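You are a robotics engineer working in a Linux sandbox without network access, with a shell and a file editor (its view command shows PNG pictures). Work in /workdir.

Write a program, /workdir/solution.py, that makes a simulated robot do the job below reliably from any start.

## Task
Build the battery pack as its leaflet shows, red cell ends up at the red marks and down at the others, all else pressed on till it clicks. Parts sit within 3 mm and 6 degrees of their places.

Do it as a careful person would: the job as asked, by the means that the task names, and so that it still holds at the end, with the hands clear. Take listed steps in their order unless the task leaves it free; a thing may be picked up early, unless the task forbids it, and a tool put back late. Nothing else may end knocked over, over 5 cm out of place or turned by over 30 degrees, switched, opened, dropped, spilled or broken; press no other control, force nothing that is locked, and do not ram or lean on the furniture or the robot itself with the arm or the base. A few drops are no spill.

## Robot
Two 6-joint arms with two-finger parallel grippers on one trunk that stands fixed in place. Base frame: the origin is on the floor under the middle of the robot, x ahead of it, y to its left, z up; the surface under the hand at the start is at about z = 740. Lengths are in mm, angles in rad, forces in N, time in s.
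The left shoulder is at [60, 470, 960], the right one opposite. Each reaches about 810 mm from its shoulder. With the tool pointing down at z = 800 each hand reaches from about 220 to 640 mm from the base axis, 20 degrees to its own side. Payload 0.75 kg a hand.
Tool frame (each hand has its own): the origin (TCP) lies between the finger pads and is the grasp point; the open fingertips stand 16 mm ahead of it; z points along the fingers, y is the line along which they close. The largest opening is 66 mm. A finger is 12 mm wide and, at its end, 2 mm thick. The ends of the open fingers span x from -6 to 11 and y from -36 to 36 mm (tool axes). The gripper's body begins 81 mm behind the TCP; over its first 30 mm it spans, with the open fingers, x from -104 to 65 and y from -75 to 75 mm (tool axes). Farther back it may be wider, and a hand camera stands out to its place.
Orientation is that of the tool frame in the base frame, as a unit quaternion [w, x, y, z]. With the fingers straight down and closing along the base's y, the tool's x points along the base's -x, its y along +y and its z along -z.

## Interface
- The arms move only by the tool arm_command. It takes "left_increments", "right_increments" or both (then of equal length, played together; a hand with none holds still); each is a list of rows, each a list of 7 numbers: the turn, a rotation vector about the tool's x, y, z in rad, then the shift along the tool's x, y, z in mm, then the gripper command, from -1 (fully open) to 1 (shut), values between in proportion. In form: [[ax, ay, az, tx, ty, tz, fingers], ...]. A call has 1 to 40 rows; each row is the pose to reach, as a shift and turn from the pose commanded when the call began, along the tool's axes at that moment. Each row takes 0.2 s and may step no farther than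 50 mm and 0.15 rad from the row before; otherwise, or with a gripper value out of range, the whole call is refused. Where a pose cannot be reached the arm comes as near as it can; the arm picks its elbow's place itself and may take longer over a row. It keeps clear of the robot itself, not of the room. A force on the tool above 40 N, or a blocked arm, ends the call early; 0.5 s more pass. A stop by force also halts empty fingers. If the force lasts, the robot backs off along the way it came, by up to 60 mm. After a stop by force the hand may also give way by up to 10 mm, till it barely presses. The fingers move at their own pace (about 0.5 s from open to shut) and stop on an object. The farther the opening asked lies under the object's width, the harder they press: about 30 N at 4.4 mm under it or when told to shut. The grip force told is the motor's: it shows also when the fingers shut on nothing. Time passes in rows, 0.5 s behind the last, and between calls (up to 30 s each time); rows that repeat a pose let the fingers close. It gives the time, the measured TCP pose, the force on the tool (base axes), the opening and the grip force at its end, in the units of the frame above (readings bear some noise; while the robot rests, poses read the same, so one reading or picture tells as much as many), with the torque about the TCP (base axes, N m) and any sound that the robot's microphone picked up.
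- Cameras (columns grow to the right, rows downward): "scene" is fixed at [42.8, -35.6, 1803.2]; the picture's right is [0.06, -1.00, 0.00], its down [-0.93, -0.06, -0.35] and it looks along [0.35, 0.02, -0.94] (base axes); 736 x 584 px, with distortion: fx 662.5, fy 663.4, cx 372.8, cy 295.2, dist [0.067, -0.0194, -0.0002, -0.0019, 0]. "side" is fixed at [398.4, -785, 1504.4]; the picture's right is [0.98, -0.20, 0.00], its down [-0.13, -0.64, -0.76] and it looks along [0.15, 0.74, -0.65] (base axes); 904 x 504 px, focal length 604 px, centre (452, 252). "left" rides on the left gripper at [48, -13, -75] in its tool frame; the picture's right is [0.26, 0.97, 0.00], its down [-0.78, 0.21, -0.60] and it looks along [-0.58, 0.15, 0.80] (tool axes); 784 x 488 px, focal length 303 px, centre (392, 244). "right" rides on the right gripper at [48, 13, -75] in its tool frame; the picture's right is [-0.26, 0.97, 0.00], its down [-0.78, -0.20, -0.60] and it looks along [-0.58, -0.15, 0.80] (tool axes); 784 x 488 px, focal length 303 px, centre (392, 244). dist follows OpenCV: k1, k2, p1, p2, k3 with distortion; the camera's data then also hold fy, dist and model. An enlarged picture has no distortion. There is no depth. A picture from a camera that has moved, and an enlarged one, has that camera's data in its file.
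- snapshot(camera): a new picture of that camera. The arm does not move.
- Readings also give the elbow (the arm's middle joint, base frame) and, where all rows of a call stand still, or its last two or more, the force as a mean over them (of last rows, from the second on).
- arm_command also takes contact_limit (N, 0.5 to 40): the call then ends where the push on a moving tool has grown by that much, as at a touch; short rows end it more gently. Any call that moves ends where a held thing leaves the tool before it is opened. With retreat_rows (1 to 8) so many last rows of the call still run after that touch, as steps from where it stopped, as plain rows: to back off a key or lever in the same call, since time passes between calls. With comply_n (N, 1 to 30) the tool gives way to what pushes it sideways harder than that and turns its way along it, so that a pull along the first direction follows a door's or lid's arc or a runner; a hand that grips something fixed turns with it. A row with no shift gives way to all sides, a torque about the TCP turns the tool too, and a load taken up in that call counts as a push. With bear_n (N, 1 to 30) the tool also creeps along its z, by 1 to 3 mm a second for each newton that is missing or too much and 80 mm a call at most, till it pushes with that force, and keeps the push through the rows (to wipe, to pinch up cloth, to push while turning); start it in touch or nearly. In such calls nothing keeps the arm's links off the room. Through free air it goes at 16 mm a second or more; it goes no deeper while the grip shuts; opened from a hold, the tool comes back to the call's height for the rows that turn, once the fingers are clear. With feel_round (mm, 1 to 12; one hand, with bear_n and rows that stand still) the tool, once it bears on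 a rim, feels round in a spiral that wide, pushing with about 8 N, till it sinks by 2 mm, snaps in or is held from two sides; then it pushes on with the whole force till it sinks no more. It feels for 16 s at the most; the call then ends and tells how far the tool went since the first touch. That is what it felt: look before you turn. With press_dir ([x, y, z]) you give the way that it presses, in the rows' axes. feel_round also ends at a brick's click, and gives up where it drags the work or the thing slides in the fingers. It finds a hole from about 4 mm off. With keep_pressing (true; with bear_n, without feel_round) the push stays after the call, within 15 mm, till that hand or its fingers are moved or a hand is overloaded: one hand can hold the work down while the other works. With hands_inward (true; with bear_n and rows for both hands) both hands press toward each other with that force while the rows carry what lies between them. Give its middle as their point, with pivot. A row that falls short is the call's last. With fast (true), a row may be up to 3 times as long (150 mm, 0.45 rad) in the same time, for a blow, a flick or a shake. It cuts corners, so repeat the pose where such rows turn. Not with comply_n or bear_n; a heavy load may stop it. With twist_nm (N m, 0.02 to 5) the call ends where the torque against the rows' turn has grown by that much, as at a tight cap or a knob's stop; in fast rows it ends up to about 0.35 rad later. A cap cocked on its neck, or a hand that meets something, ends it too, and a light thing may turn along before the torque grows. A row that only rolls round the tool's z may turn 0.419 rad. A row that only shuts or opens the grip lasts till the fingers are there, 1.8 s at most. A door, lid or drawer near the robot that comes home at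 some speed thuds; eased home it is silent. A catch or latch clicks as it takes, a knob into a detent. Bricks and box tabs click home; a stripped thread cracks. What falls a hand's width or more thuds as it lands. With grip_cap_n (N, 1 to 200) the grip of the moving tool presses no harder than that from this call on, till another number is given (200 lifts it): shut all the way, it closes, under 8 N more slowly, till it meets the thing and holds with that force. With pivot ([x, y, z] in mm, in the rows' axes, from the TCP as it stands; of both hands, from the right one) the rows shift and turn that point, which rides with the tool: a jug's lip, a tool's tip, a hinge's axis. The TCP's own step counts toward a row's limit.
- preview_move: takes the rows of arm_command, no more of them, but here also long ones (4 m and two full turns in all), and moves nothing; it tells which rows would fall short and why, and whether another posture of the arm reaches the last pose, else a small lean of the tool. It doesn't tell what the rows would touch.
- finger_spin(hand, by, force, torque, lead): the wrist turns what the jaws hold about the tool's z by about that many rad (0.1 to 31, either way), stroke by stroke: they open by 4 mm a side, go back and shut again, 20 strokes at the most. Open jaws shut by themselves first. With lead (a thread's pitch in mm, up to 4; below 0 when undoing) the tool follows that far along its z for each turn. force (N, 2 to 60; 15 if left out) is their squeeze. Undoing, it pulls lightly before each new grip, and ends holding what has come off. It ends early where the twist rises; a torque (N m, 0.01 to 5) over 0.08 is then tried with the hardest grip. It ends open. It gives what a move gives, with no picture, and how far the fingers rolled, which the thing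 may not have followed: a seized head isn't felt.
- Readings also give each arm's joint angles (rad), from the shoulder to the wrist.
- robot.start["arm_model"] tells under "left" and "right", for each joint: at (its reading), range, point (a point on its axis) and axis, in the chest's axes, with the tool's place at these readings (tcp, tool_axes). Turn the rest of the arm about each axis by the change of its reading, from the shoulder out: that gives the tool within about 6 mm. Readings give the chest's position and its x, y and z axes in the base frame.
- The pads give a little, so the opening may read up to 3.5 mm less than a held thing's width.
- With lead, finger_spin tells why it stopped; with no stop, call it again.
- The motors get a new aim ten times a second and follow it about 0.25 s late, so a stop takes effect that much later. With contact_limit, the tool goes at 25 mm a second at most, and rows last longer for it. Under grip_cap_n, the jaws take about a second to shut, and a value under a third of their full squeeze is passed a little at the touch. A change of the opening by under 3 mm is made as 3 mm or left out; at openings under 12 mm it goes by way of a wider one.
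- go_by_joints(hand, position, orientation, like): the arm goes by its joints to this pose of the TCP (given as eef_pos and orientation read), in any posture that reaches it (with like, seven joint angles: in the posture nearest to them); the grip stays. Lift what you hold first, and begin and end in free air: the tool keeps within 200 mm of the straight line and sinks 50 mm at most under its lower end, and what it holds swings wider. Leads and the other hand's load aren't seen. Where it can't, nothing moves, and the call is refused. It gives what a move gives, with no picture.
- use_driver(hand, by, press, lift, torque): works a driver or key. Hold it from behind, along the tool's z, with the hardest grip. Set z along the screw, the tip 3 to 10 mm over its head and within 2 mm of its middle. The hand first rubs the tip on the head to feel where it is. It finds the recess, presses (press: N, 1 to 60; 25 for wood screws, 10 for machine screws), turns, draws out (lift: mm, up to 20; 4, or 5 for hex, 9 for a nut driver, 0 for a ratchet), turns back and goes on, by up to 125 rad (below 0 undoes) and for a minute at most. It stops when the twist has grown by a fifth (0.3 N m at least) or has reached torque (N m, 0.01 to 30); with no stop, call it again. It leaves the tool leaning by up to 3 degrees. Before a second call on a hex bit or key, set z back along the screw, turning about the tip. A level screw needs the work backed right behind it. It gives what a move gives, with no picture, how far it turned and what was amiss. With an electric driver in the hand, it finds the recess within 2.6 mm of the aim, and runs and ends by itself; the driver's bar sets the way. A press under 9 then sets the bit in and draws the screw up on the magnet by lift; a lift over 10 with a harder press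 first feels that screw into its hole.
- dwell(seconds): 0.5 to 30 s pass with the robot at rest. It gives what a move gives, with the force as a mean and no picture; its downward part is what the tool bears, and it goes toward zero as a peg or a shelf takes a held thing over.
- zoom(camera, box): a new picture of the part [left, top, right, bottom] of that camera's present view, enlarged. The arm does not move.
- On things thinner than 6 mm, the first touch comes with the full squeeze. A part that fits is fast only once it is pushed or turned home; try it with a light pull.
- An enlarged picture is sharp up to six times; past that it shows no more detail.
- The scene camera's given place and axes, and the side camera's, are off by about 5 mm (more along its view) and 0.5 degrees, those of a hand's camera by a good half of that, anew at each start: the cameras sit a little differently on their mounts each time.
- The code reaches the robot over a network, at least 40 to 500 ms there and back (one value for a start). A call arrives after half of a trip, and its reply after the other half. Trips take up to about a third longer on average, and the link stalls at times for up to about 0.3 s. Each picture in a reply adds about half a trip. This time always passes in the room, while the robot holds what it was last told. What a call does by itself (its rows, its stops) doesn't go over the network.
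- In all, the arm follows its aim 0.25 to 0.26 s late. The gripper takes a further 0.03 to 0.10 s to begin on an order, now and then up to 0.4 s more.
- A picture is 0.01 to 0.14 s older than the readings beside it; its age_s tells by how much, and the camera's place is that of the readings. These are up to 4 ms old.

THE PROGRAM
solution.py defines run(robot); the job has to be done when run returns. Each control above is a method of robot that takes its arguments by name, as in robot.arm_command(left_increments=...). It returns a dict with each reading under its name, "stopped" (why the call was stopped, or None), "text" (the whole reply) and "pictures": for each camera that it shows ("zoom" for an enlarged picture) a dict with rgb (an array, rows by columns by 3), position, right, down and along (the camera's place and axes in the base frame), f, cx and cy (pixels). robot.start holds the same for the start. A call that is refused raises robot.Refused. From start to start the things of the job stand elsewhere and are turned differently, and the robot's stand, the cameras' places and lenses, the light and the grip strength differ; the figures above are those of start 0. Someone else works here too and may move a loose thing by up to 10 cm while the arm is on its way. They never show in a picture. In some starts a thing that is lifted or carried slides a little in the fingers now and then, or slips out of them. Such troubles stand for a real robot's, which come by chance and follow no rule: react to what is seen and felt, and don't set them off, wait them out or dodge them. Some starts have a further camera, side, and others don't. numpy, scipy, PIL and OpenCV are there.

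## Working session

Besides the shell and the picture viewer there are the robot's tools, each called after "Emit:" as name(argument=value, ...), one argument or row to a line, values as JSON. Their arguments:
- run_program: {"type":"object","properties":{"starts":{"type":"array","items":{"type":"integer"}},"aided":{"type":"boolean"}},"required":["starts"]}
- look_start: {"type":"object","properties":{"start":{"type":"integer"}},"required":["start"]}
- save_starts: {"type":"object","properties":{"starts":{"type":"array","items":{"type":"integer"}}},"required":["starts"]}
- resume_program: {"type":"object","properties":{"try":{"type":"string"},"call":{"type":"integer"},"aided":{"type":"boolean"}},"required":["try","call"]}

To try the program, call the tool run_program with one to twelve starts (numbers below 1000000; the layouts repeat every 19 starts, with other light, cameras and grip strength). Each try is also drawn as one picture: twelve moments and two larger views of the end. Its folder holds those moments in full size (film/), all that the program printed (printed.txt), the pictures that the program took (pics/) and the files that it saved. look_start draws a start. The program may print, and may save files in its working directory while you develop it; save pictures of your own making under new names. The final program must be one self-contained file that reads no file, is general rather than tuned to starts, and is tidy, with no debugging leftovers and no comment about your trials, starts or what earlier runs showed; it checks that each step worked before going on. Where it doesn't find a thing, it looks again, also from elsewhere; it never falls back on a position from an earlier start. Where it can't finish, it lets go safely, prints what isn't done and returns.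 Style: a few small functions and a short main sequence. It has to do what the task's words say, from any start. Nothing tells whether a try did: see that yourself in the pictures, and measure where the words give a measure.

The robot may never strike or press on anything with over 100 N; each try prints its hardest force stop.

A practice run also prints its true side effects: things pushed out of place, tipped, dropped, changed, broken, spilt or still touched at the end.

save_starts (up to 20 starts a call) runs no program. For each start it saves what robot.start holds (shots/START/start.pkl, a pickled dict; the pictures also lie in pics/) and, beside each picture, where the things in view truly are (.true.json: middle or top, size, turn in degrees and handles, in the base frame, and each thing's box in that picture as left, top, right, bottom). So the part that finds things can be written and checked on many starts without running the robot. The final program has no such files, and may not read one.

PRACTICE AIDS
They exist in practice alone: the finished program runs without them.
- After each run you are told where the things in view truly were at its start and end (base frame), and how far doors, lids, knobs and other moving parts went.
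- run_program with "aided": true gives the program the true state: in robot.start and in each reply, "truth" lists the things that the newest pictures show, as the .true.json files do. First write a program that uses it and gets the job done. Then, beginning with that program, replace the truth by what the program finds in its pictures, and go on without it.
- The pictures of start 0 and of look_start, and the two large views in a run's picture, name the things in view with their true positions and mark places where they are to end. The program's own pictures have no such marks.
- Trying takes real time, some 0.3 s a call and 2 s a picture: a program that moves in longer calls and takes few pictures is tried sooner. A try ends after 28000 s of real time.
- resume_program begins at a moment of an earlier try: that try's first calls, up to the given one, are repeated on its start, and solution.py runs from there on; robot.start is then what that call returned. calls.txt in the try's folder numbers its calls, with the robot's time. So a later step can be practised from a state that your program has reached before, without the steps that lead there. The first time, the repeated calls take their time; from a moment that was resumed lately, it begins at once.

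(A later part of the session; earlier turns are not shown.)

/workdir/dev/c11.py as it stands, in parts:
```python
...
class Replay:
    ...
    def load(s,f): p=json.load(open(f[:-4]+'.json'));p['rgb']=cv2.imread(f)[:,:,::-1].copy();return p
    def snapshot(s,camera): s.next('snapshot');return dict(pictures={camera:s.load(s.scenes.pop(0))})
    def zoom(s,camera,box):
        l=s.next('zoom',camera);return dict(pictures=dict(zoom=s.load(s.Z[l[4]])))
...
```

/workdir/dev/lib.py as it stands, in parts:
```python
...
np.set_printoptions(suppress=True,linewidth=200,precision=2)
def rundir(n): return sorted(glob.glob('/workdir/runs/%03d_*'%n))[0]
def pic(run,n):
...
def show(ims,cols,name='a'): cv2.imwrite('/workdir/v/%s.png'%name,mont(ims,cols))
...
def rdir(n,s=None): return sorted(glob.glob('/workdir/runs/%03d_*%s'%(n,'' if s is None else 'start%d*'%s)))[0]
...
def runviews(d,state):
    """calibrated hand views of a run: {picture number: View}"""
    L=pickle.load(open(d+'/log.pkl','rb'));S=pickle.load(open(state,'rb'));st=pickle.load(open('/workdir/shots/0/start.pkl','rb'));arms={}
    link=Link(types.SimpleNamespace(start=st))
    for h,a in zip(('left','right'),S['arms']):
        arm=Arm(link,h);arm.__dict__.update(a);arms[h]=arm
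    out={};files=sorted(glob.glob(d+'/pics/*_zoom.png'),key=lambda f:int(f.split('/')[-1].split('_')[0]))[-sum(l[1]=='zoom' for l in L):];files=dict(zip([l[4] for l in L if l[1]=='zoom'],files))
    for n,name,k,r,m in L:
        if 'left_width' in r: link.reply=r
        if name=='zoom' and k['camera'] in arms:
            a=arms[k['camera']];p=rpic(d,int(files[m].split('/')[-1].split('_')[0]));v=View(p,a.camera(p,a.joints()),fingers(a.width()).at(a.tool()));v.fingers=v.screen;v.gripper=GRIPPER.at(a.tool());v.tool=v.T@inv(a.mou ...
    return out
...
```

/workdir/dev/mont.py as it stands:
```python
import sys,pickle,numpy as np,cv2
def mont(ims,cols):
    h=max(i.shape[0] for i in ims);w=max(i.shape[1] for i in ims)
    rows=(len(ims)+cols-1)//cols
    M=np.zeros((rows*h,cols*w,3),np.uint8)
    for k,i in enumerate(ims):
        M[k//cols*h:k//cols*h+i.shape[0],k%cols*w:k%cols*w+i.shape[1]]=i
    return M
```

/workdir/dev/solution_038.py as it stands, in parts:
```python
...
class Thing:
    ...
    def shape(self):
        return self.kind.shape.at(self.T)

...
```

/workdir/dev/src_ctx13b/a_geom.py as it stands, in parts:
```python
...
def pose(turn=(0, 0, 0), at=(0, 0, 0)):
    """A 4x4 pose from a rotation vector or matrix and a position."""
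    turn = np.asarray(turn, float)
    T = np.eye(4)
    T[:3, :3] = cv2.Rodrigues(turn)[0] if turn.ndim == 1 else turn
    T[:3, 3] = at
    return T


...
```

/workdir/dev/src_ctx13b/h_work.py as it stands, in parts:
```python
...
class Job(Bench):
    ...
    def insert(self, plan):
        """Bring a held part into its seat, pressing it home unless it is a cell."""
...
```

```bash
cd /workdir; ls runs/038_start176 runs/038_start176/film; python - <<'E'
import cv2,glob
for f in sorted(glob.glob('/workdir/runs/038_start176/film/*')): 
    im=cv2.imread(f)
    print(f, None if im is None else im.shape)
print(cv2.imread('/workdir/runs/038_start176/film.png').shape)
E
head -20 runs/038_start176/calls.txt; grep -n -i -E "stop|force" runs/038_start176/calls.txt | head; cmp solution.py runs/038_start176/solution.py && echo same
```

```text
runs/038_start176:
calls.txt
film
film.png
pics
printed.txt
solution.py

runs/038_start176/film:
00_0s.png
01_45s.png
02_143s.png
03_225s.png
04_351s.png
05_538s.png
06_825s.png
07_985s.png
08_1202s.png
09_1479s.png
10_1732s.png
11_1995s.png
/workdir/runs/038_start176/film/00_0s.png (400, 640, 3)
/workdir/runs/038_start176/film/01_45s.png (400, 640, 3)
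/workdir/runs/038_start176/film/02_143s.png (400, 640, 3)
/workdir/runs/038_start176/film/03_225s.png (400, 640, 3)
/workdir/runs/038_start176/film/04_351s.png (400, 640, 3)
/workdir/runs/038_start176/film/05_538s.png (400, 640, 3)
/workdir/runs/038_start176/film/06_825s.png (400, 640, 3)
/workdir/runs/038_start176/film/07_985s.png (400, 640, 3)
/workdir/runs/038_start176/film/08_1202s.png (400, 640, 3)
/workdir/runs/038_start176/film/09_1479s.png (400, 640, 3)
/workdir/runs/038_start176/film/10_1732s.png (400, 640, 3)
/workdir/runs/038_start176/film/11_1995s.png (400, 640, 3)
(1000, 1280, 3)
1 1.8 s go_by_joints
2 2.9 s dwell
3 4.4 s arm_command
4 6.6 s go_by_joints
5 7.6 s dwell
6 9.2 s arm_command
7 9.3 s snapshot
8 9.4 s zoom
9 9.5 s zoom
10 9.6 s zoom
11 9.7 s zoom
12 9.8 s zoom
13 9.9 s zoom
14 14.1 s go_by_joints
15 15.1 s dwell
16 15.2 s zoom
17 17.2 s go_by_joints
18 19.1 s go_by_joints
19 20.2 s dwell
20 20.2 s zoom
same
```

View /workdir/runs/038_start176/film.png

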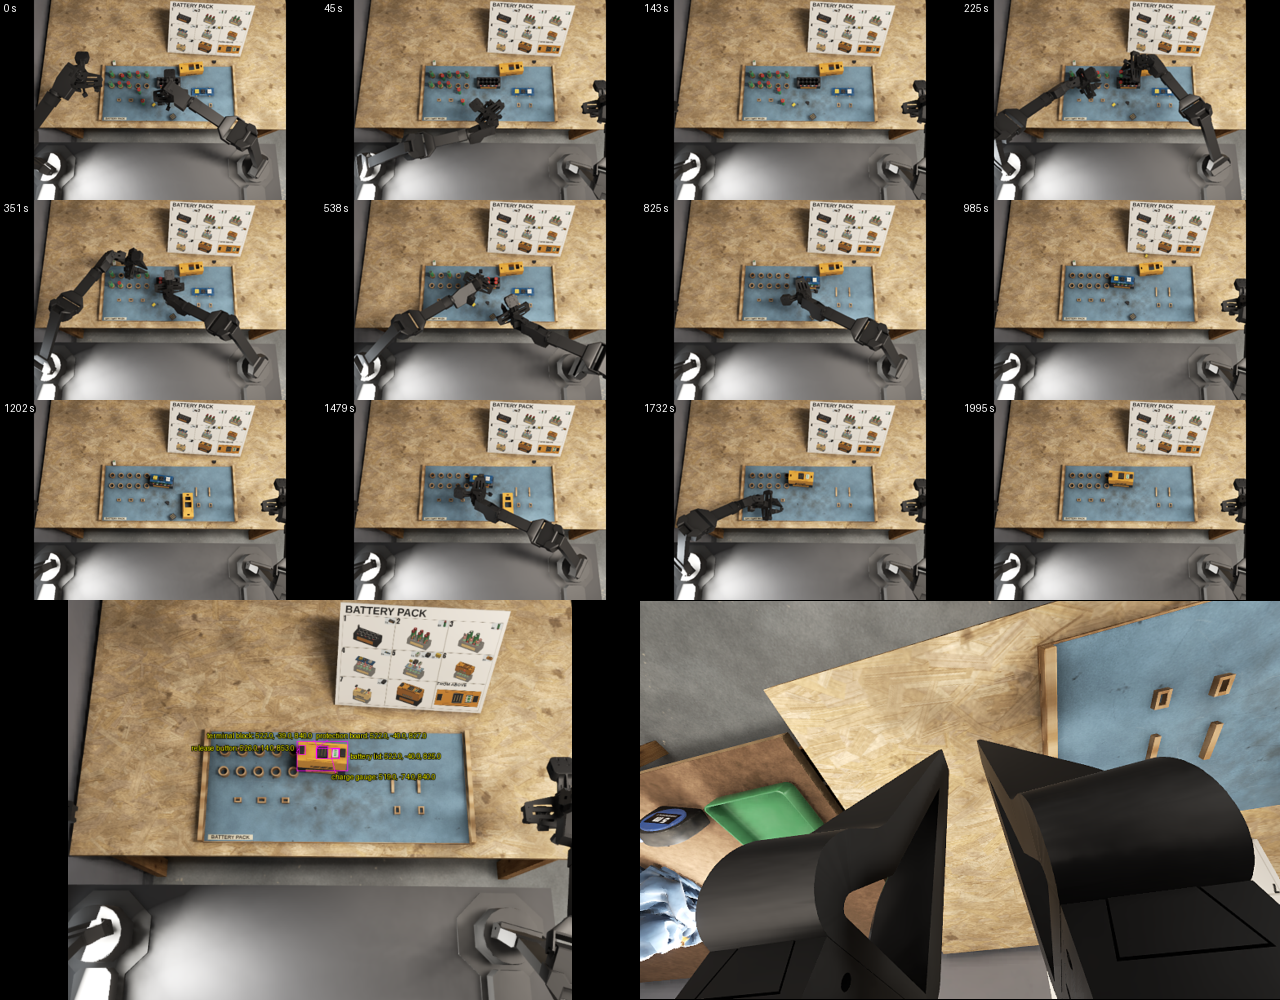

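```bash
cd /workdir/dev; cat > f1.py <<'E'
from lib import *
r=int(sys.argv[1]);ims=[]
for d in sorted(glob.glob('/workdir/runs/%03d_*'%r)):
    fs=sorted(glob.glob(d+'/pics/*_zoom.png'),key=lambda f:int(f.split('/')[-1].split('_')[0]))[-2:]
    for f in fs:
        im=cv2.imread(f);im=(255*(im/255)**.75).astype(np.uint8);im=cv2.resize(im,(392,244),interpolation=cv2.INTER_AREA);cv2.putText(im,d.split('start')[1],(5,18),0,.6,(0,0,255),2);ims.append(im)
show(ims,4)
ims=[]
for d in sorted(glob.glob('/workdir/runs/%03d_*'%r)):
    im=cv2.imread(sorted(glob.glob(d+'/film/*'))[-1])[100:270,160:500];im=cv2.resize(im,None,fx=1.6,fy=1.6,interpolation=cv2.INTER_CUBIC);cv2.putText(im,d.split('start')[1],(5,18),0,.6,(0,0,255),2);ims.append(im)
show(ims,3,'b')
E
python f1.py 38; cd ..; awk '$2>780 && $2<1000' runs/038_start176/calls.txt | tr '\n' ';' | sed 's/ s / /g; s/arm_command/A/g; s/go_by_joints/G/g'; ls runs/038_start176/pics | wc -l
```

```text
624 782.6 A;625 783.4 A;626 784.2 A;627 784.9 A;628 785.7 A;629 786.5 A;630 787.4 A;631 788.6 A;632 789.6 A;633 790.9 A;634 792.3 A;635 792.4 zoom;636 792.5 zoom;637 798.7 G;638 799.8 dwell;639 802.4 G;640 805.0 G;641 806.0 dwell;642 806.1 zoom;643 808.0 A;644 809.0 A;645 810.0 A;646 811.0 A;647 811.0 zoom;648 811.9 A;649 812.6 A;650 813.4 A;651 814.2 A;652 815.0 A;653 815.7 A;654 816.5 A;655 818.2 A;656 819.4 A;657 820.4 A;658 822.7 A;659 825.3 G;660 827.9 G;661 829.0 dwell;662 831.4 G;663 832.5 dwell;664 833.5 dwell;665 833.6 zoom;666 833.7 zoom;667 837.6 A;668 838.3 A;669 839.1 A;670 839.2 zoom;671 839.3 zoom;672 843.1 A;673 843.8 A;674 844.6 A;675 845.4 A;676 846.1 A;677 846.9 A;678 847.6 A;679 848.4 A;680 849.2 A;681 849.9 A;682 850.7 A;683 851.5 A;684 852.2 A;685 853.0 A;686 853.1 zoom;687 853.2 zoom;688 857.3 A;689 858.1 A;690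 858.9 A;691 859.7 A;692 860.4 A;693 861.2 A;694 862.0 A;695 862.7 A;696 863.5 A;697 864.3 A;698 865.0 A;699 865.8 A;700 866.6 A;701 867.3 A;702 868.1 A;703 868.9 A;704 869.6 A;705 870.4 A;706 871.2 A;707 872.0 A;708 872.7 A;709 873.7 A;710 875.1 A;711 876.0 A;712 877.4 A;713 878.8 A;714 878.8 zoom;715 879.0 zoom;716 883.0 G;717 883.9 G;718 885.0 dwell;719 885.0 zoom;720 886.3 G;721 887.4 dwell;722 887.4 zoom;723 887.5 zoom;724 893.2 A;725 894.3 A;726 895.2 A;727 897.2 G;728 898.2 dwell;729 899.3 dwell;730 901.6 G;731 902.7 dwell;732 902.8 snapshot;733 902.9 zoom;734 903.0 zoom;735 903.1 zoom;736 903.2 zoom;737 903.3 zoom;738 903.4 zoom;739 928.9 G;740 930.0 dwell;741 930.0 zoom;742 940.2 G;743 941.2 dwell;744 941.3 zoom;745 951.4 G;746 952.5 dwell;747 952.5 zoom;748 961.2 A;749 961.2 zoom;750 962.3 A;751 963.1 A;752 964.1 A;753 964.9 A;754 965.7 A;755 966.4 A;756 968.2 A;757 969.4 A;758 970.3 A;759 971.8 A;760 973.1 G;761 974.2 A;762 975.2 A;763 976.3 G;764 977.4 dwell;765 978.4 dwell;766 979.8 A;767 980.6 A;768 981.7 A;769 983.9 G;770 985.0 dwell;771 985.0 snapshot;772 985.1 zoom;773 985.2 zoom;774 985.4 zoom;775 985.5 zoom;776 985.6 zoom;777 985.7 zoom;568
```

View /workdir/v/a.png

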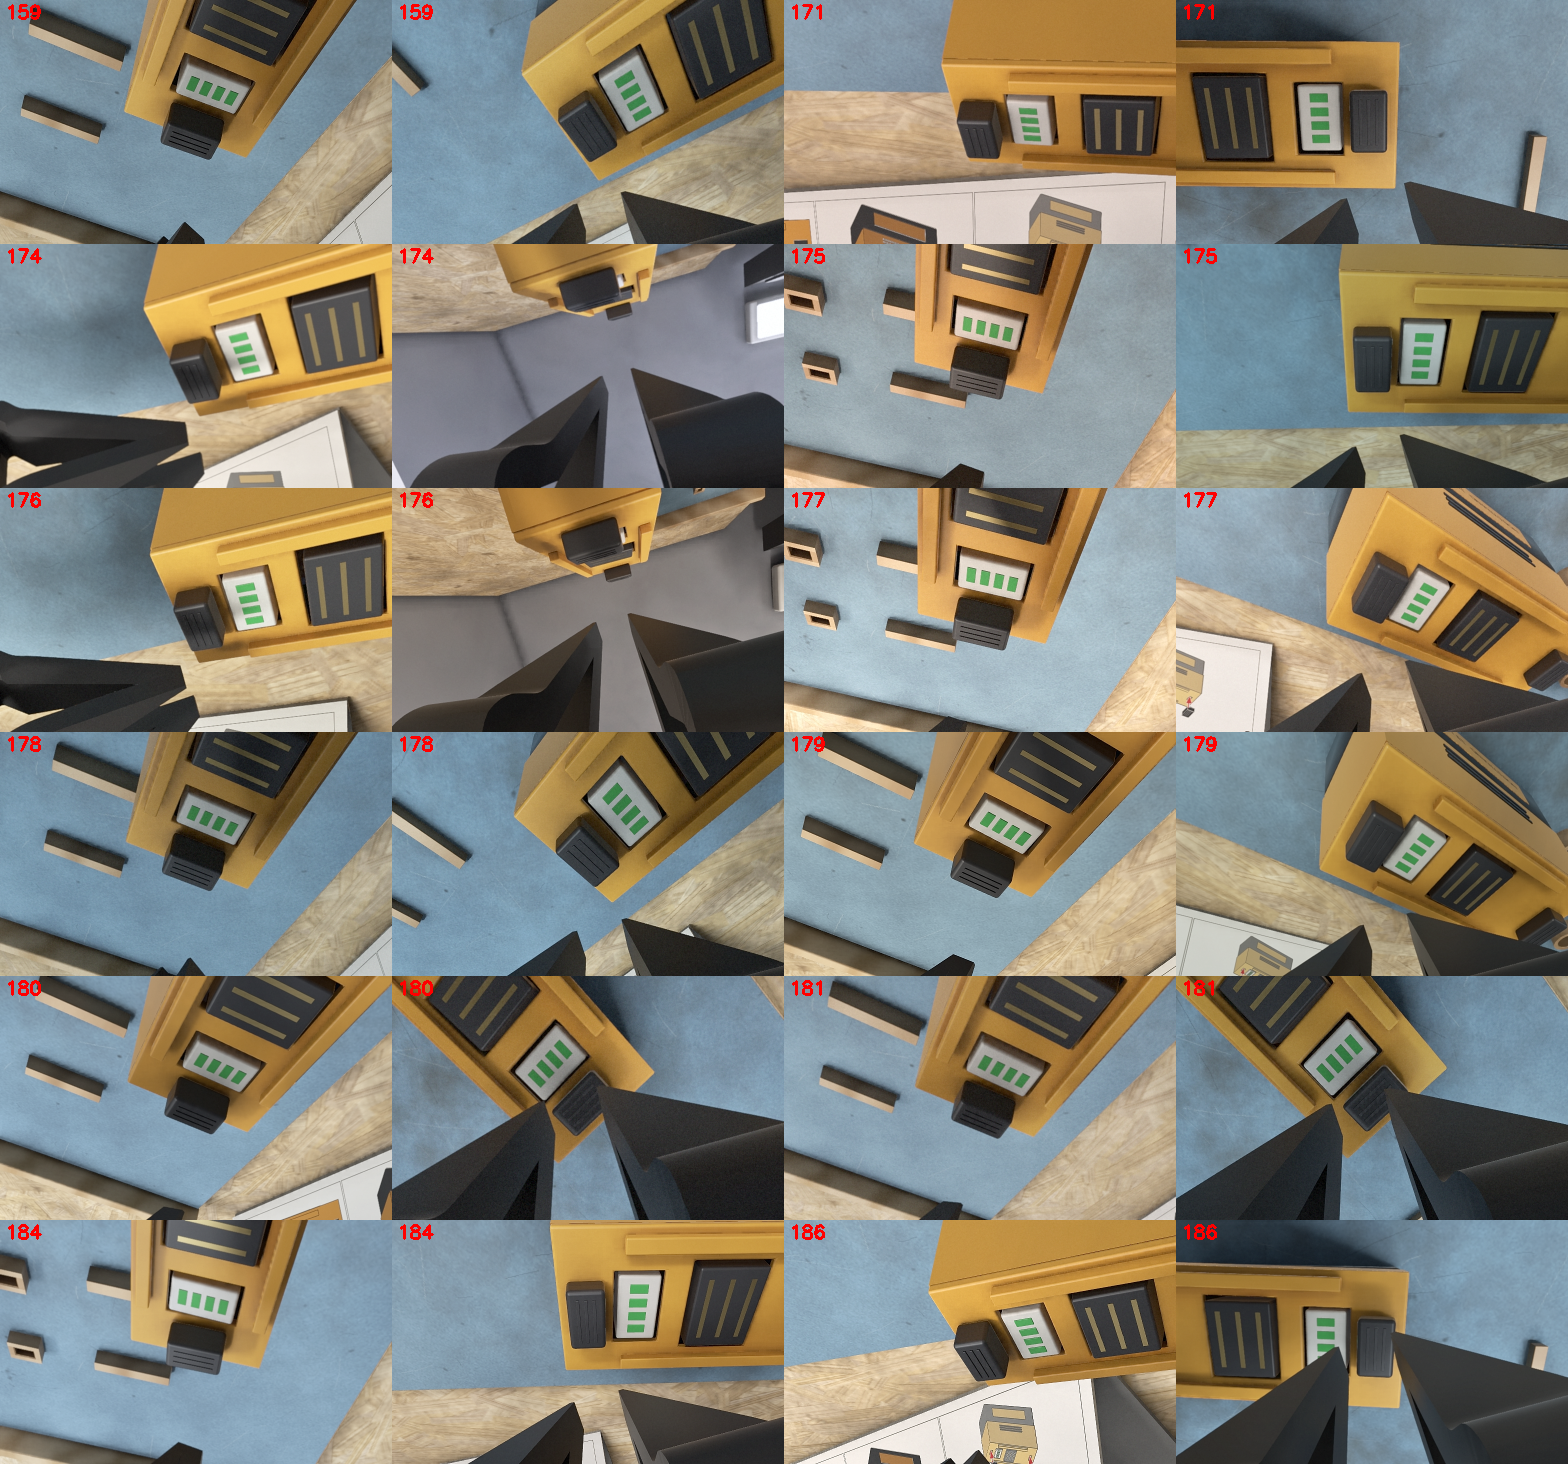

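View /workdir/v/b.png

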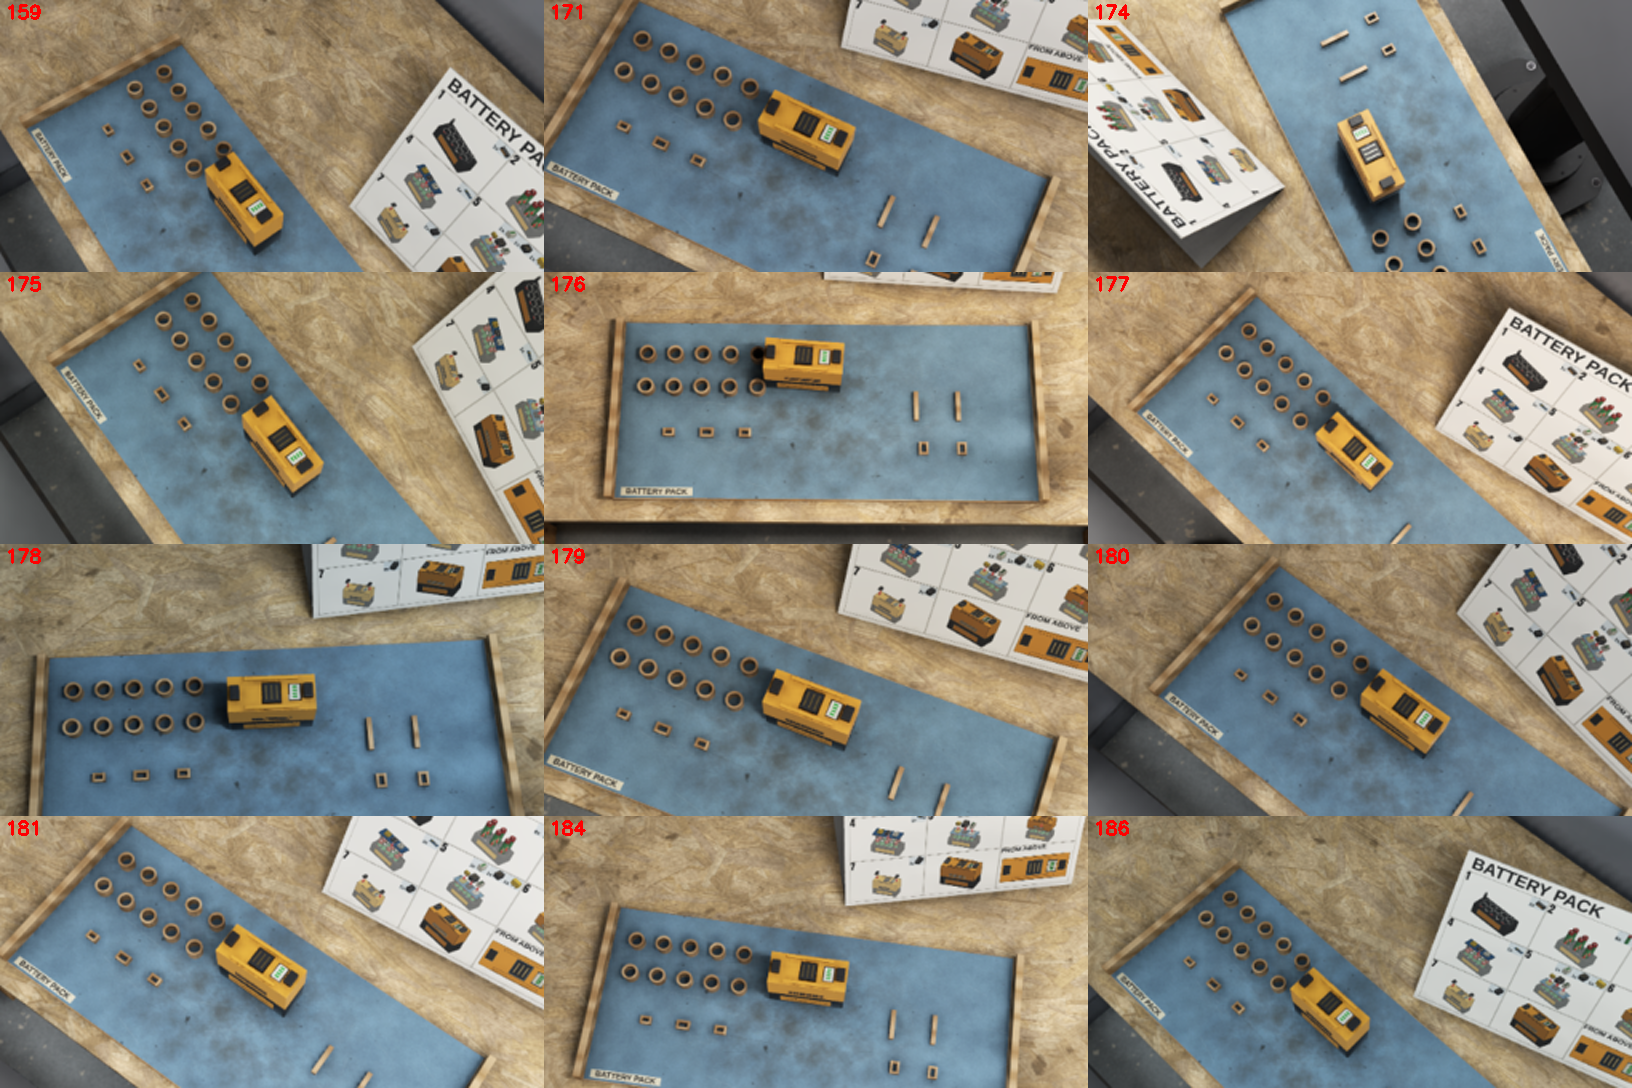

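```bash
cd /workdir/dev; cat > f2.py <<'E'
from lib import *
r,s=map(int,sys.argv[1].split(':'));d=rdir(r,s);a,b=map(int,sys.argv[2:4])
calls=[l.split() for l in open(d+'/calls.txt')];zs=[int(c[0]) for c in calls if c[-1]=='zoom']
fs=sorted(glob.glob(d+'/pics/*_zoom.png'),key=lambda f:int(f.split('/')[-1].split('_')[0]));ims=[]
print(len(zs),len(fs))
for n,f in zip(zs[::-1],fs[::-1]):
    if a<=n<=b:
        p=json.load(open(f[:-4]+'.json'))
        im=cv2.imread(f);im=(255*(im/255)**.75).astype(np.uint8);im=cv2.resize(im,(392,244),interpolation=cv2.INTER_AREA);cv2.putText(im,'%d %s'%(n,np.round(p['position']).astype(int)),(5,18),0,.5,(0,0,255),2)
        if p['position'][2]<1500 or np.ptp(im[...,0].astype(int)-im[...,2])>0 and n%1==0: ims.insert(0,im)
show(ims,4)
E
python f2.py 38:176 665 778
```

```text
273 273
```

View /workdir/v/a.png

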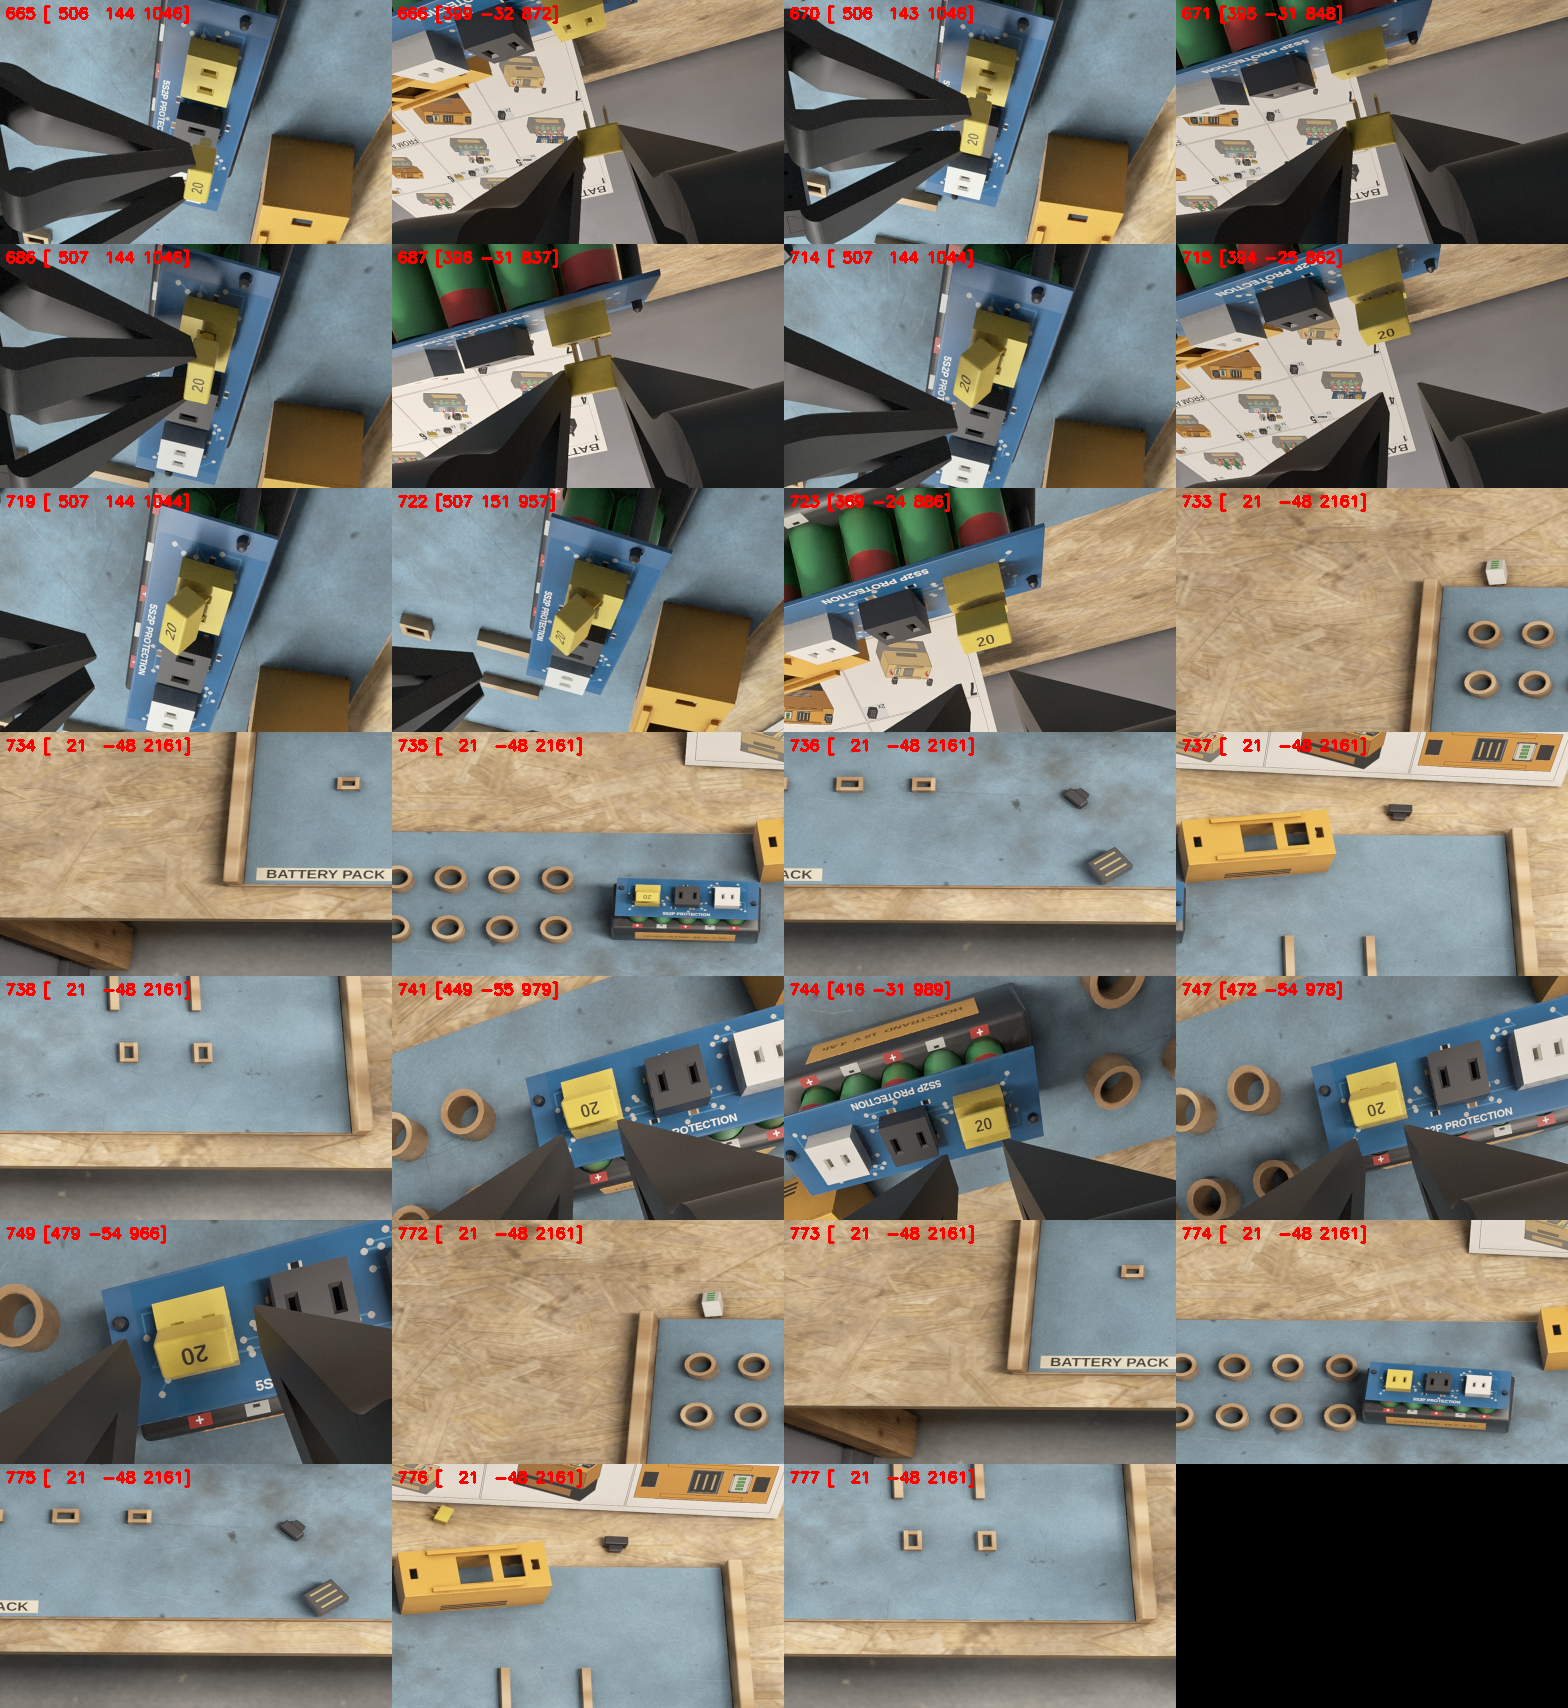

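```bash
cd /workdir; grep -n -B12 -A8 "stopped" runs/037_start153/dev.txt | cut -c1-220 | head -60; cat > solution.py <<'E'
def run(robot):
    print(robot.start["text"][:1500])
    robot.zoom(camera="scene", box=[250, 180, 480, 360])
    robot.snapshot(camera="right")
    robot.snapshot(camera="scene")
E
```

```text
103-595 821s TAKEN cell left final 5.5 w 18.4 16.7 lean30 head-87 camup tiltY0 [552. 183. 784.] -> lean31 head-60 camup tiltY-0 [516.  -3. 787.] tip [  0.   -2.7 -17.5]
104-603 830s   sight q0.65 part [-0.3 -0.4 -0.2  1.2 -0.4 -0. ] pack [-0.  -0.   0.  -0.4  0.2  0.2] [603, 602]
105-607 839s    lower 4 [ 0.4 -0.5  0.3] [  2.4   1.3 -50.9] [-2.5, 1.8, 2.0]
106-609 839s   sight q0.60 part [ 0.  -0.  -1.5  0.3  0.   0.1] pack [ 0.1  0.  -0.   0.4 -0.2  0.2] [609, 608]
107-617 850s    lower 8 [ 0.3 -0.3 -0.1] [  0.1  -0.6 -16.7] [3.4, -4.0, 2.3]
108-623 857s   sight q0.71 part [ 0.3 -0.3 -1.6 -1.3  0.6  0.8] pack [-0.3  0.3  0.5 -1.5  0.6  0. ] [623, 622]
109-623 857s   inspect [-0.2 -0.8  2.1] [-0.3 -0.3 -0.9]
110-623 857s BUILT 8 cell
111-628 867s   locate cell q0.74 [551.6 284.2 785.3] moved [ 3.9  0.3 -0.4 -0.1  6.4  1.7] [628]
112-631 870s   locate cell q0.80 [552.  283.1 784.4] moved [-1.7 -0.8  0.6  0.4 -1.1 -0.8] [631]
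113-635 876s    lower 3 [ 0.2 -0.2 -0. ] [  1.1   0.1 -27.5] [0.1, 0.7, 2.8]
114-642 882s    lower 6 [ 0.2 -0.3  0.1] [ 1.9 -0.3 -0.1] [-4.5, 0.3, 3.3]
115:646 889s !! stopped arm_command stopped in row 5 (left hand): the held thing left the tool; the commanded pose is now the measured one 
116-646 889s take SETBACK the cell is not in the fingers
117-646 889s fit SETBACK the cell is not in the fingers
118-660 896s STOCK holder [ -0.   0. -89.] [504.1 -23.6 751. ] li[ 555 -218  779] bo[ 461 -219  765] ce[552 278 784] ce[551  87 783] te[ 377 -143  765] fu[277  21 745] ga[388  -3 759] bu[362  67 758] bu[406 -93 759]
119-663 933s   locate cell q0.75 [551.7  89.7 783.7] moved [ 0.8 -0.1 -0.6  0.4  2.3  0.2] [663]
120-667 938s    lower 3 [0.2 0.2 0.2] [  0.2  -0.2 -27.4] [1.2, -1.9, 3.4]
121-675 945s    lower 7 [ 0.2 -0.3  0.5] [ 0.4  0.2 -0.1] [0.0, -0.1, 2.9]
122-679 952s TAKEN cell left final 5.4 w 18.4 16.7 lean38 head-1 camup tiltY1 [551.  87. 784.] -> lean38 head-29 camup tiltY0 [494. -45. 788.] tip [ -0.    4.1 -17.6]
123-688 962s   sight q0.71 part [ 0.1 -0.8 -2.   0.4  0.6  0.8] pack [-0.1 -0.3 -0.1  0.3 -0.   0.1] [688, 687]
--
134-731 1026s refused go_by_joints it found no way there; nothing moved
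135-738 1035s   sight q0.70 part [-0.5  0.4  0.1 -0.1  0.8  0.2] pack [-0.1  0.3 -0.1 -0.3 -0.2 -0. ] [739, 738]
136-741 1043s    lower 3 [0.  0.2 0. ] [  0.7   0.1 -49.7] [1.0, -1.5, 2.0]
137-743 1043s   sight q0.57 part [ 0.2 -0.4  0.5  0.3  0.3 -0.4] pack [ 0.  -0.2  0.1 -0.1  0.2 -0.3] [744, 743]
138-755 1060s    lower 12 [ 0.2  0.6 -0.5] [ -0.2   0.5 -17.5] [-0.7, 1.4, 3.1]
139-761 1067s   sight q0.68 part [ 0.8  0.2  0.2 -1.3 -0.8  1.2] pack [-0.   0.  -0.6 -1.  -0.9  0.5] [762, 761]
140-761 1067s   inspect [ 0.8  0.3 -0.8] [ 0.1 -0.2 -0.7]
141-761 1067s BUILT 10 cell
142-766 1080s   locate board q0.70 [ 461.6 -220.2  769.6] moved [-1.5 -1.1 -0.   0.4 -1.7  4.5] [767]
143-769 1084s    lower 2 [-0.1  0.1  0.2] [  0.   -0.  -28.9] [1.6, -0.4, 2.7]
144-781 1095s    lower 11 [-0.  -0.2  0.4] [1.6 0.5 1.1] [-3.6, -1.0, 3.0]
145-785 1102s TAKEN board right final 7.0 w 21 20.9 lean31 head90 camup tiltY0 [ 461. -218.  759.] -> lean30 head90 camup tiltY0 [503. -24. 821.] tip [-2.3 -0.   4.4]
146:786 1103s !! stopped go_by_joints stopped (right hand): the held thing left the tool; the commanded pose is now the measured one 
147:786 1103s insert SETBACK the right arm was stopped on its way
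148:786 1103s fit SETBACK the right arm was stopped on its way
149-791 1109s lay_down SETBACK the board is not in the fingers
150-791 1109s put_away SETBACK the board is not in the fingers
151-805 1117s STOCK holder [  0.    0.  -89.9] [502.7 -23.9 751. ] li[ 555 -218  779] bo[ 462 -220  765] te[ 377 -143  765] fu[277  21 745] ga[388  -3 759] bu[362  67 758] bu[406 -93 759]
152-808 1154s   locate board q0.67 [ 462.4 -221.1  769.4] moved [-1.7  0.4 -0.1  0.5 -1.5  4.3] [809]
153-811 1158s    lower 2 [-0.1  0.2  0.3] [  0.2   0.4 -29.1] [1.1, -0.3, 3.1]
154-820 1167s    lower 8 [0.3 0.  0. ] [0.8 0.3 0.5] [-3.0, -0.8, 2.4]
155-824 1174s TAKEN board right final 7.0 w 21 20.1 lean31 head89 camup tiltY0 [ 462. -219.  759.] -> lean30 head90 camup tiltY-0 [503. -24. 821.] tip [-2.5  0.   5.5]
156-834 1186s   sight q0.72 part [ 0.6  0.1 -0.1 -0.6  0.6 -4.2] pack [ 0.   0.7  0.1 -0.5 -0.1  0.5] [835, 831, 834]
```

Emit:
resume_program(
  try="038_start176",
  call=759,
)

```text
start 176: the program ran to its end; ended at 972 s after 3 calls; force stops 0; side effects: pack fuse is still touched; picture: runs/039_start176/film.png
truly, at the start (base frame, mm): battery cell middle [538.0, 169.0, 783.0], turned -123.0 degrees; battery cell middle [556.0, 40.0, 783.0], turned -90.0 degrees; battery cell middle [459.0, 79.0, 783.0], turned -122.0 degrees; battery cell middle [496.0, 232.0, 783.0], turned -90.0 degrees; battery cell middle [556.0, 88.0, 783.0], turned -90.0 degrees; battery cell middle [496.0, 136.0, 783.0], turned -90.0 degrees; battery cell middle [556.0, 136.0, 783.0], turned -90.0 degrees; battery cell middle [397.0, 57.0, 783.0], turned 171.0 degrees; battery cell middle [556.0, 232.0, 783.0], turned -90.0 degrees; battery cell middle [496.0, 184.0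, 783.0], turned -90.0 degrees; protection board middle [466.0, -270.0, 767.0], turned -90.0 degrees; blade fuse middle [394.0, 3.0, 756.0], turned -45.0 degrees; terminal block middle [322.0, -103.0, 765.0], turned -143.0 degrees; charge gauge middle [634.0, 227.0, 752.0], turned -84.0 degrees; battery lid middle [592.0, -204.0, 781.0], turned -83.0 degrees; release button middle [403.0, -76.0, 758.0], turned -45.0 degrees
truly, at the end (base frame, mm): battery cell middle [498.0, -62.0, 787.0], turned -91.0 degrees; battery cell middle [498.0, -84.0, 787.0], turned -35.0 degrees; battery cell middle [520.0, -22.0, 787.0], turned -108.0 degrees; battery cell middle [499.0, -42.0, 787.0], turned -3.0 degrees; battery cell middle [519.0, -105.0, 788.0], turned -156.0 degrees; battery cell middle [520.0, -63.0, 787.0], turned -125.0 degrees; battery cell middle [519.0, -85.0, 787.0], turned -79.0 degrees; battery cell middle [499.0, -21.0, 787.0], turned 150.0 degrees; battery cell middle [520.0, -43.0, 788.0], turned -37.0 degrees; battery cell middle [498.0, -105.0, 787.0], turned 157.0 degrees; protection board middle [509.0, -63.0, 827.0], turned -91.0 degrees; blade fuse middle [508.0, -42.0, 875.0], turned 89.0 degrees; terminal block middle [322.0, -103.0, 765.0], turned -143.0 degrees; charge gauge middle [634.0, 227.0, 752.0], turned -84.0 degrees; battery lid middle [592.0, -204.0, 781.0], turned -84.0 degrees; release button middle [403.0, -76.0, 758.0], turned -45.0 degrees
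t: 971.3
left_eef_pos: [289.6, 543.5, 1001.4]
left_orientation: [0.004, 0.0, 1.0, 0.01]
left_ft_force: [-1.2, -0.1, -1.3]
left_moment: [-0.01, -0.2, -0.01]
left_width: 13.8
left_gripper_force: 0.0
left_joint angles: [-0.297, -0.379, 0.0, 2.149, -0.017, 1.358, -0.293]
left_elbow: [6.9, 454.0, 1261.0]
right_eef_pos: [483.4, -38.9, 882.4]
right_orientation: [-0.027, 0.957, -0.031, 0.287]
right_ft_force: [1.7, 1.5, -11.2]
right_moment: [0.15, -0.08, 0.15]
right_width: 17.9
right_gripper_force: 25.9
right_joint angles: [0.934, 0.724, 0.0, 1.175, -0.559, 0.92, -1.873]
right_elbow: [204.9, -274.1, 1144.7]
right joints allow a turn about the tool's z of: [4.887, -1.047]
chest position: [-0.0, 0.0, 960.1]
chest axes: [[1.0, 0.0, -0.0001], [0.0, 1.0, 0.0], [0.0001, 0.0, 1.0]]
```

Emit:
resume_program(
  try="038_start176",
  call=760,
)

```text
start 176: the program ran to its end; ended at 973 s after 3 calls; force stops 0; side effects: pack fuse is still touched; picture: runs/040_start176/film.png
truly, at the start (base frame, mm): battery cell middle [538.0, 169.0, 783.0], turned -123.0 degrees; battery cell middle [556.0, 40.0, 783.0], turned -90.0 degrees; battery cell middle [459.0, 79.0, 783.0], turned -122.0 degrees; battery cell middle [496.0, 232.0, 783.0], turned -90.0 degrees; battery cell middle [556.0, 88.0, 783.0], turned -90.0 degrees; battery cell middle [496.0, 136.0, 783.0], turned -90.0 degrees; battery cell middle [556.0, 136.0, 783.0], turned -90.0 degrees; battery cell middle [397.0, 57.0, 783.0], turned 171.0 degrees; battery cell middle [556.0, 232.0, 783.0], turned -90.0 degrees; battery cell middle [496.0, 184.0, 783.0], turned -90.0 degrees; protection board middle [466.0, -270.0, 767.0], turned -90.0 degrees; blade fuse middle [394.0, 3.0, 756.0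], turned -45.0 degrees; terminal block middle [322.0, -103.0, 765.0], turned -143.0 degrees; charge gauge middle [634.0, 227.0, 752.0], turned -84.0 degrees; battery lid middle [592.0, -204.0, 781.0], turned -83.0 degrees; release button middle [403.0, -76.0, 758.0], turned -45.0 degrees
truly, at the end (base frame, mm): battery cell middle [519.0, -105.0, 787.0], turned -156.0 degrees; protection board middle [509.0, -63.0, 827.0], turned -91.0 degrees; blade fuse middle [515.0, -44.0, 857.0], turned 88.0 degrees; terminal block middle [322.0, -103.0, 765.0], turned -143.0 degrees; charge gauge middle [634.0, 227.0, 752.0], turned -84.0 degrees; battery lid middle [592.0, -204.0, 781.0], turned -84.0 degrees; release button middle [403.0, -76.0, 758.0], turned -45.0 degrees; release button middle [648.0, -341.0, 747.0], turned -4.0 degrees; battery case middle [509.0, -63.0, 789.0], turned -91.0 degrees; battery job board middle [461.0, -80.0, 756.0], turned -90.0 degrees; battery leaflet middle [793.0, -290.0, 873.0], turned -93.0 degrees
t: 972.5
left_eef_pos: [289.6, 543.5, 1001.4]
left_orientation: [0.004, 0.0, 1.0, 0.01]
left_ft_force: [-1.2, 0.0, -1.2]
left_moment: [-0.02, -0.19, -0.01]
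left_width: 13.8
left_gripper_force: 0.0
left_joint angles: [-0.297, -0.379, 0.0, 2.149, -0.017, 1.358, -0.293]
left_elbow: [6.9, 454.0, 1261.0]
right_eef_pos: [499.3, -37.8, 881.7]
right_orientation: [-0.03, 0.979, -0.037, 0.196]
right_ft_force: [-9.6, -11.5, -0.5]
right_moment: [0.09, -0.18, 0.06]
right_width: 17.9
right_gripper_force: 25.9
right_joint angles: [0.864, 0.831, 0.0, 0.916, -0.302, 1.112, -2.107]
right_elbow: [229.9, -271.1, 1117.7]
chest position: [-0.1, 0.0, 960.1]
chest axes: [[1.0, 0.0, 0.0], [0.0, 1.0, 0.0], [0.0, 0.0, 1.0]]
```

```bash
cd /workdir; cp dev/solution_038.py solution.py; ls runs/039_start176/pics runs/040_start176/pics | tail -40; cd dev; python - <<'E'
from lib import *
ims=[]
for r in (39,40):
    d=rdir(r,176)
    fs=sorted(glob.glob(d+'/pics/*.png'),key=lambda f:int(f.split('/')[-1].split('_')[0]))[-3:-1]
    for f in fs:
        im=cv2.imread(f);im=cv2.resize(im,(700,int(700*im.shape[0]/im.shape[1])));ims.append(cv2.copyMakeBorder(im,0,max(0,560-im.shape[0]),0,0,0)[:560])
show(ims,2)
E
```

```text
runs/039_start176/pics:
811_zoom.json
811_zoom.png
812_right.json
812_right.png
813_scene.json
813_scene.png

runs/040_start176/pics:
813_zoom.json
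813_zoom.png
814_right.json
814_right.png
815_scene.json
815_scene.png
```

View /workdir/v/a.png

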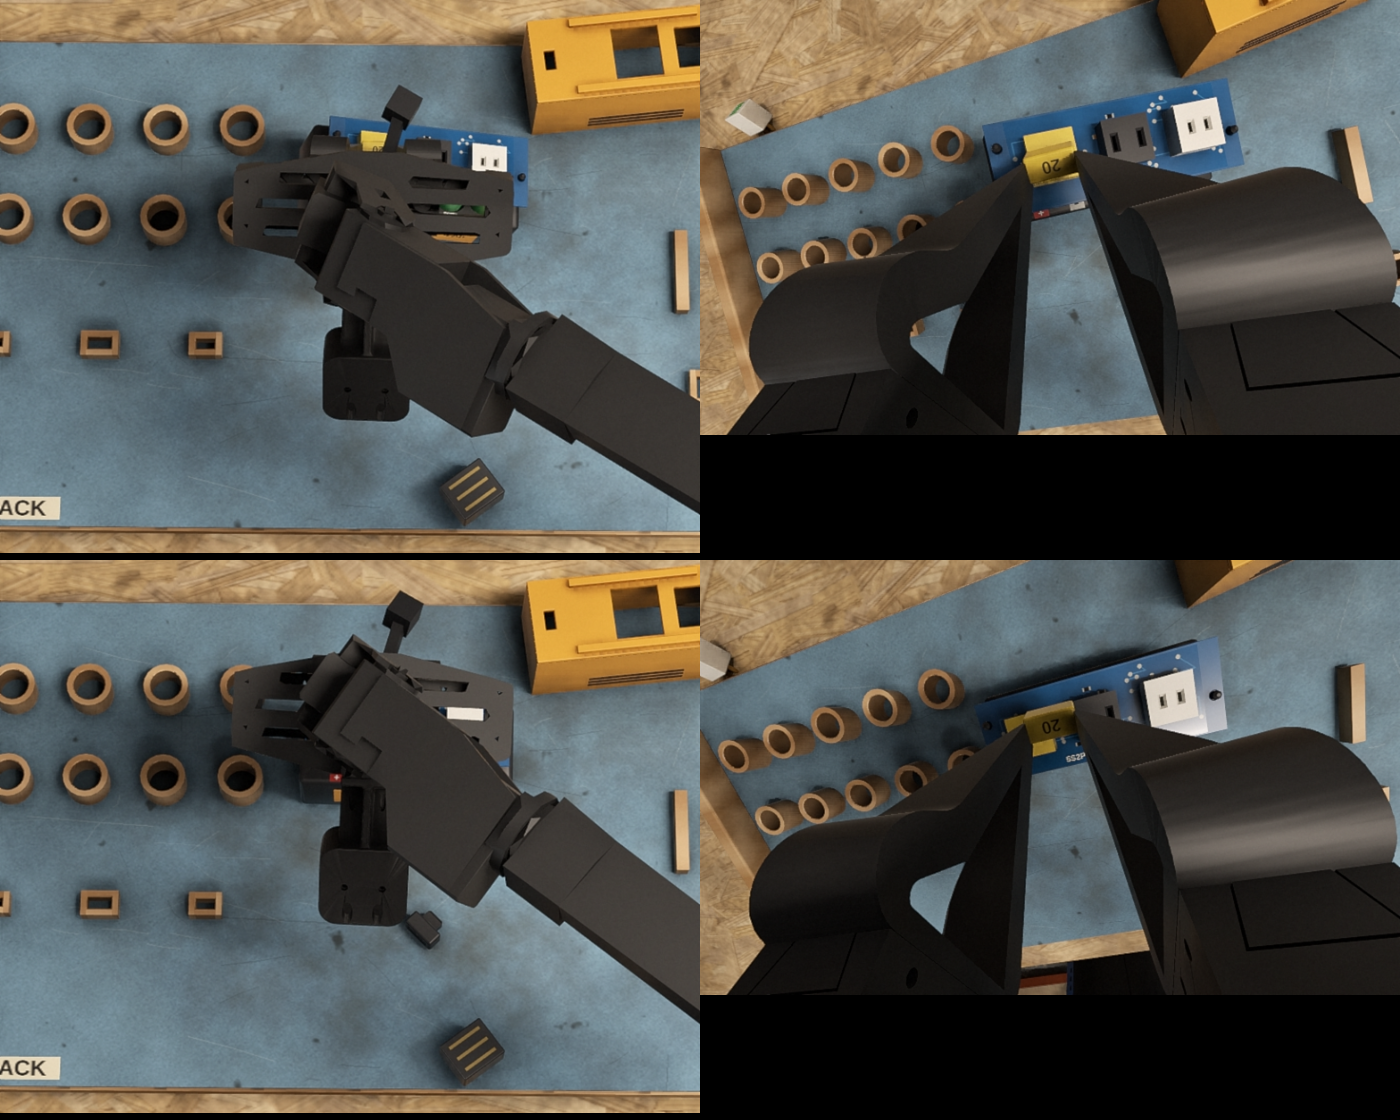

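```bash
cd /workdir; cat > solution.py <<'E'
def run(robot):
    r = robot.start
    print(r.get("stopped"), "|", r["text"][:120].replace("\n", " "))
    for k in range(5):
        print(r["t"], r["right_eef_pos"], r["right_ft_force"], r["right_width"], r["right_joint angles"], r.get("heard"))
        r = robot.dwell(seconds=.5)
E
```

```text
(no output)
```

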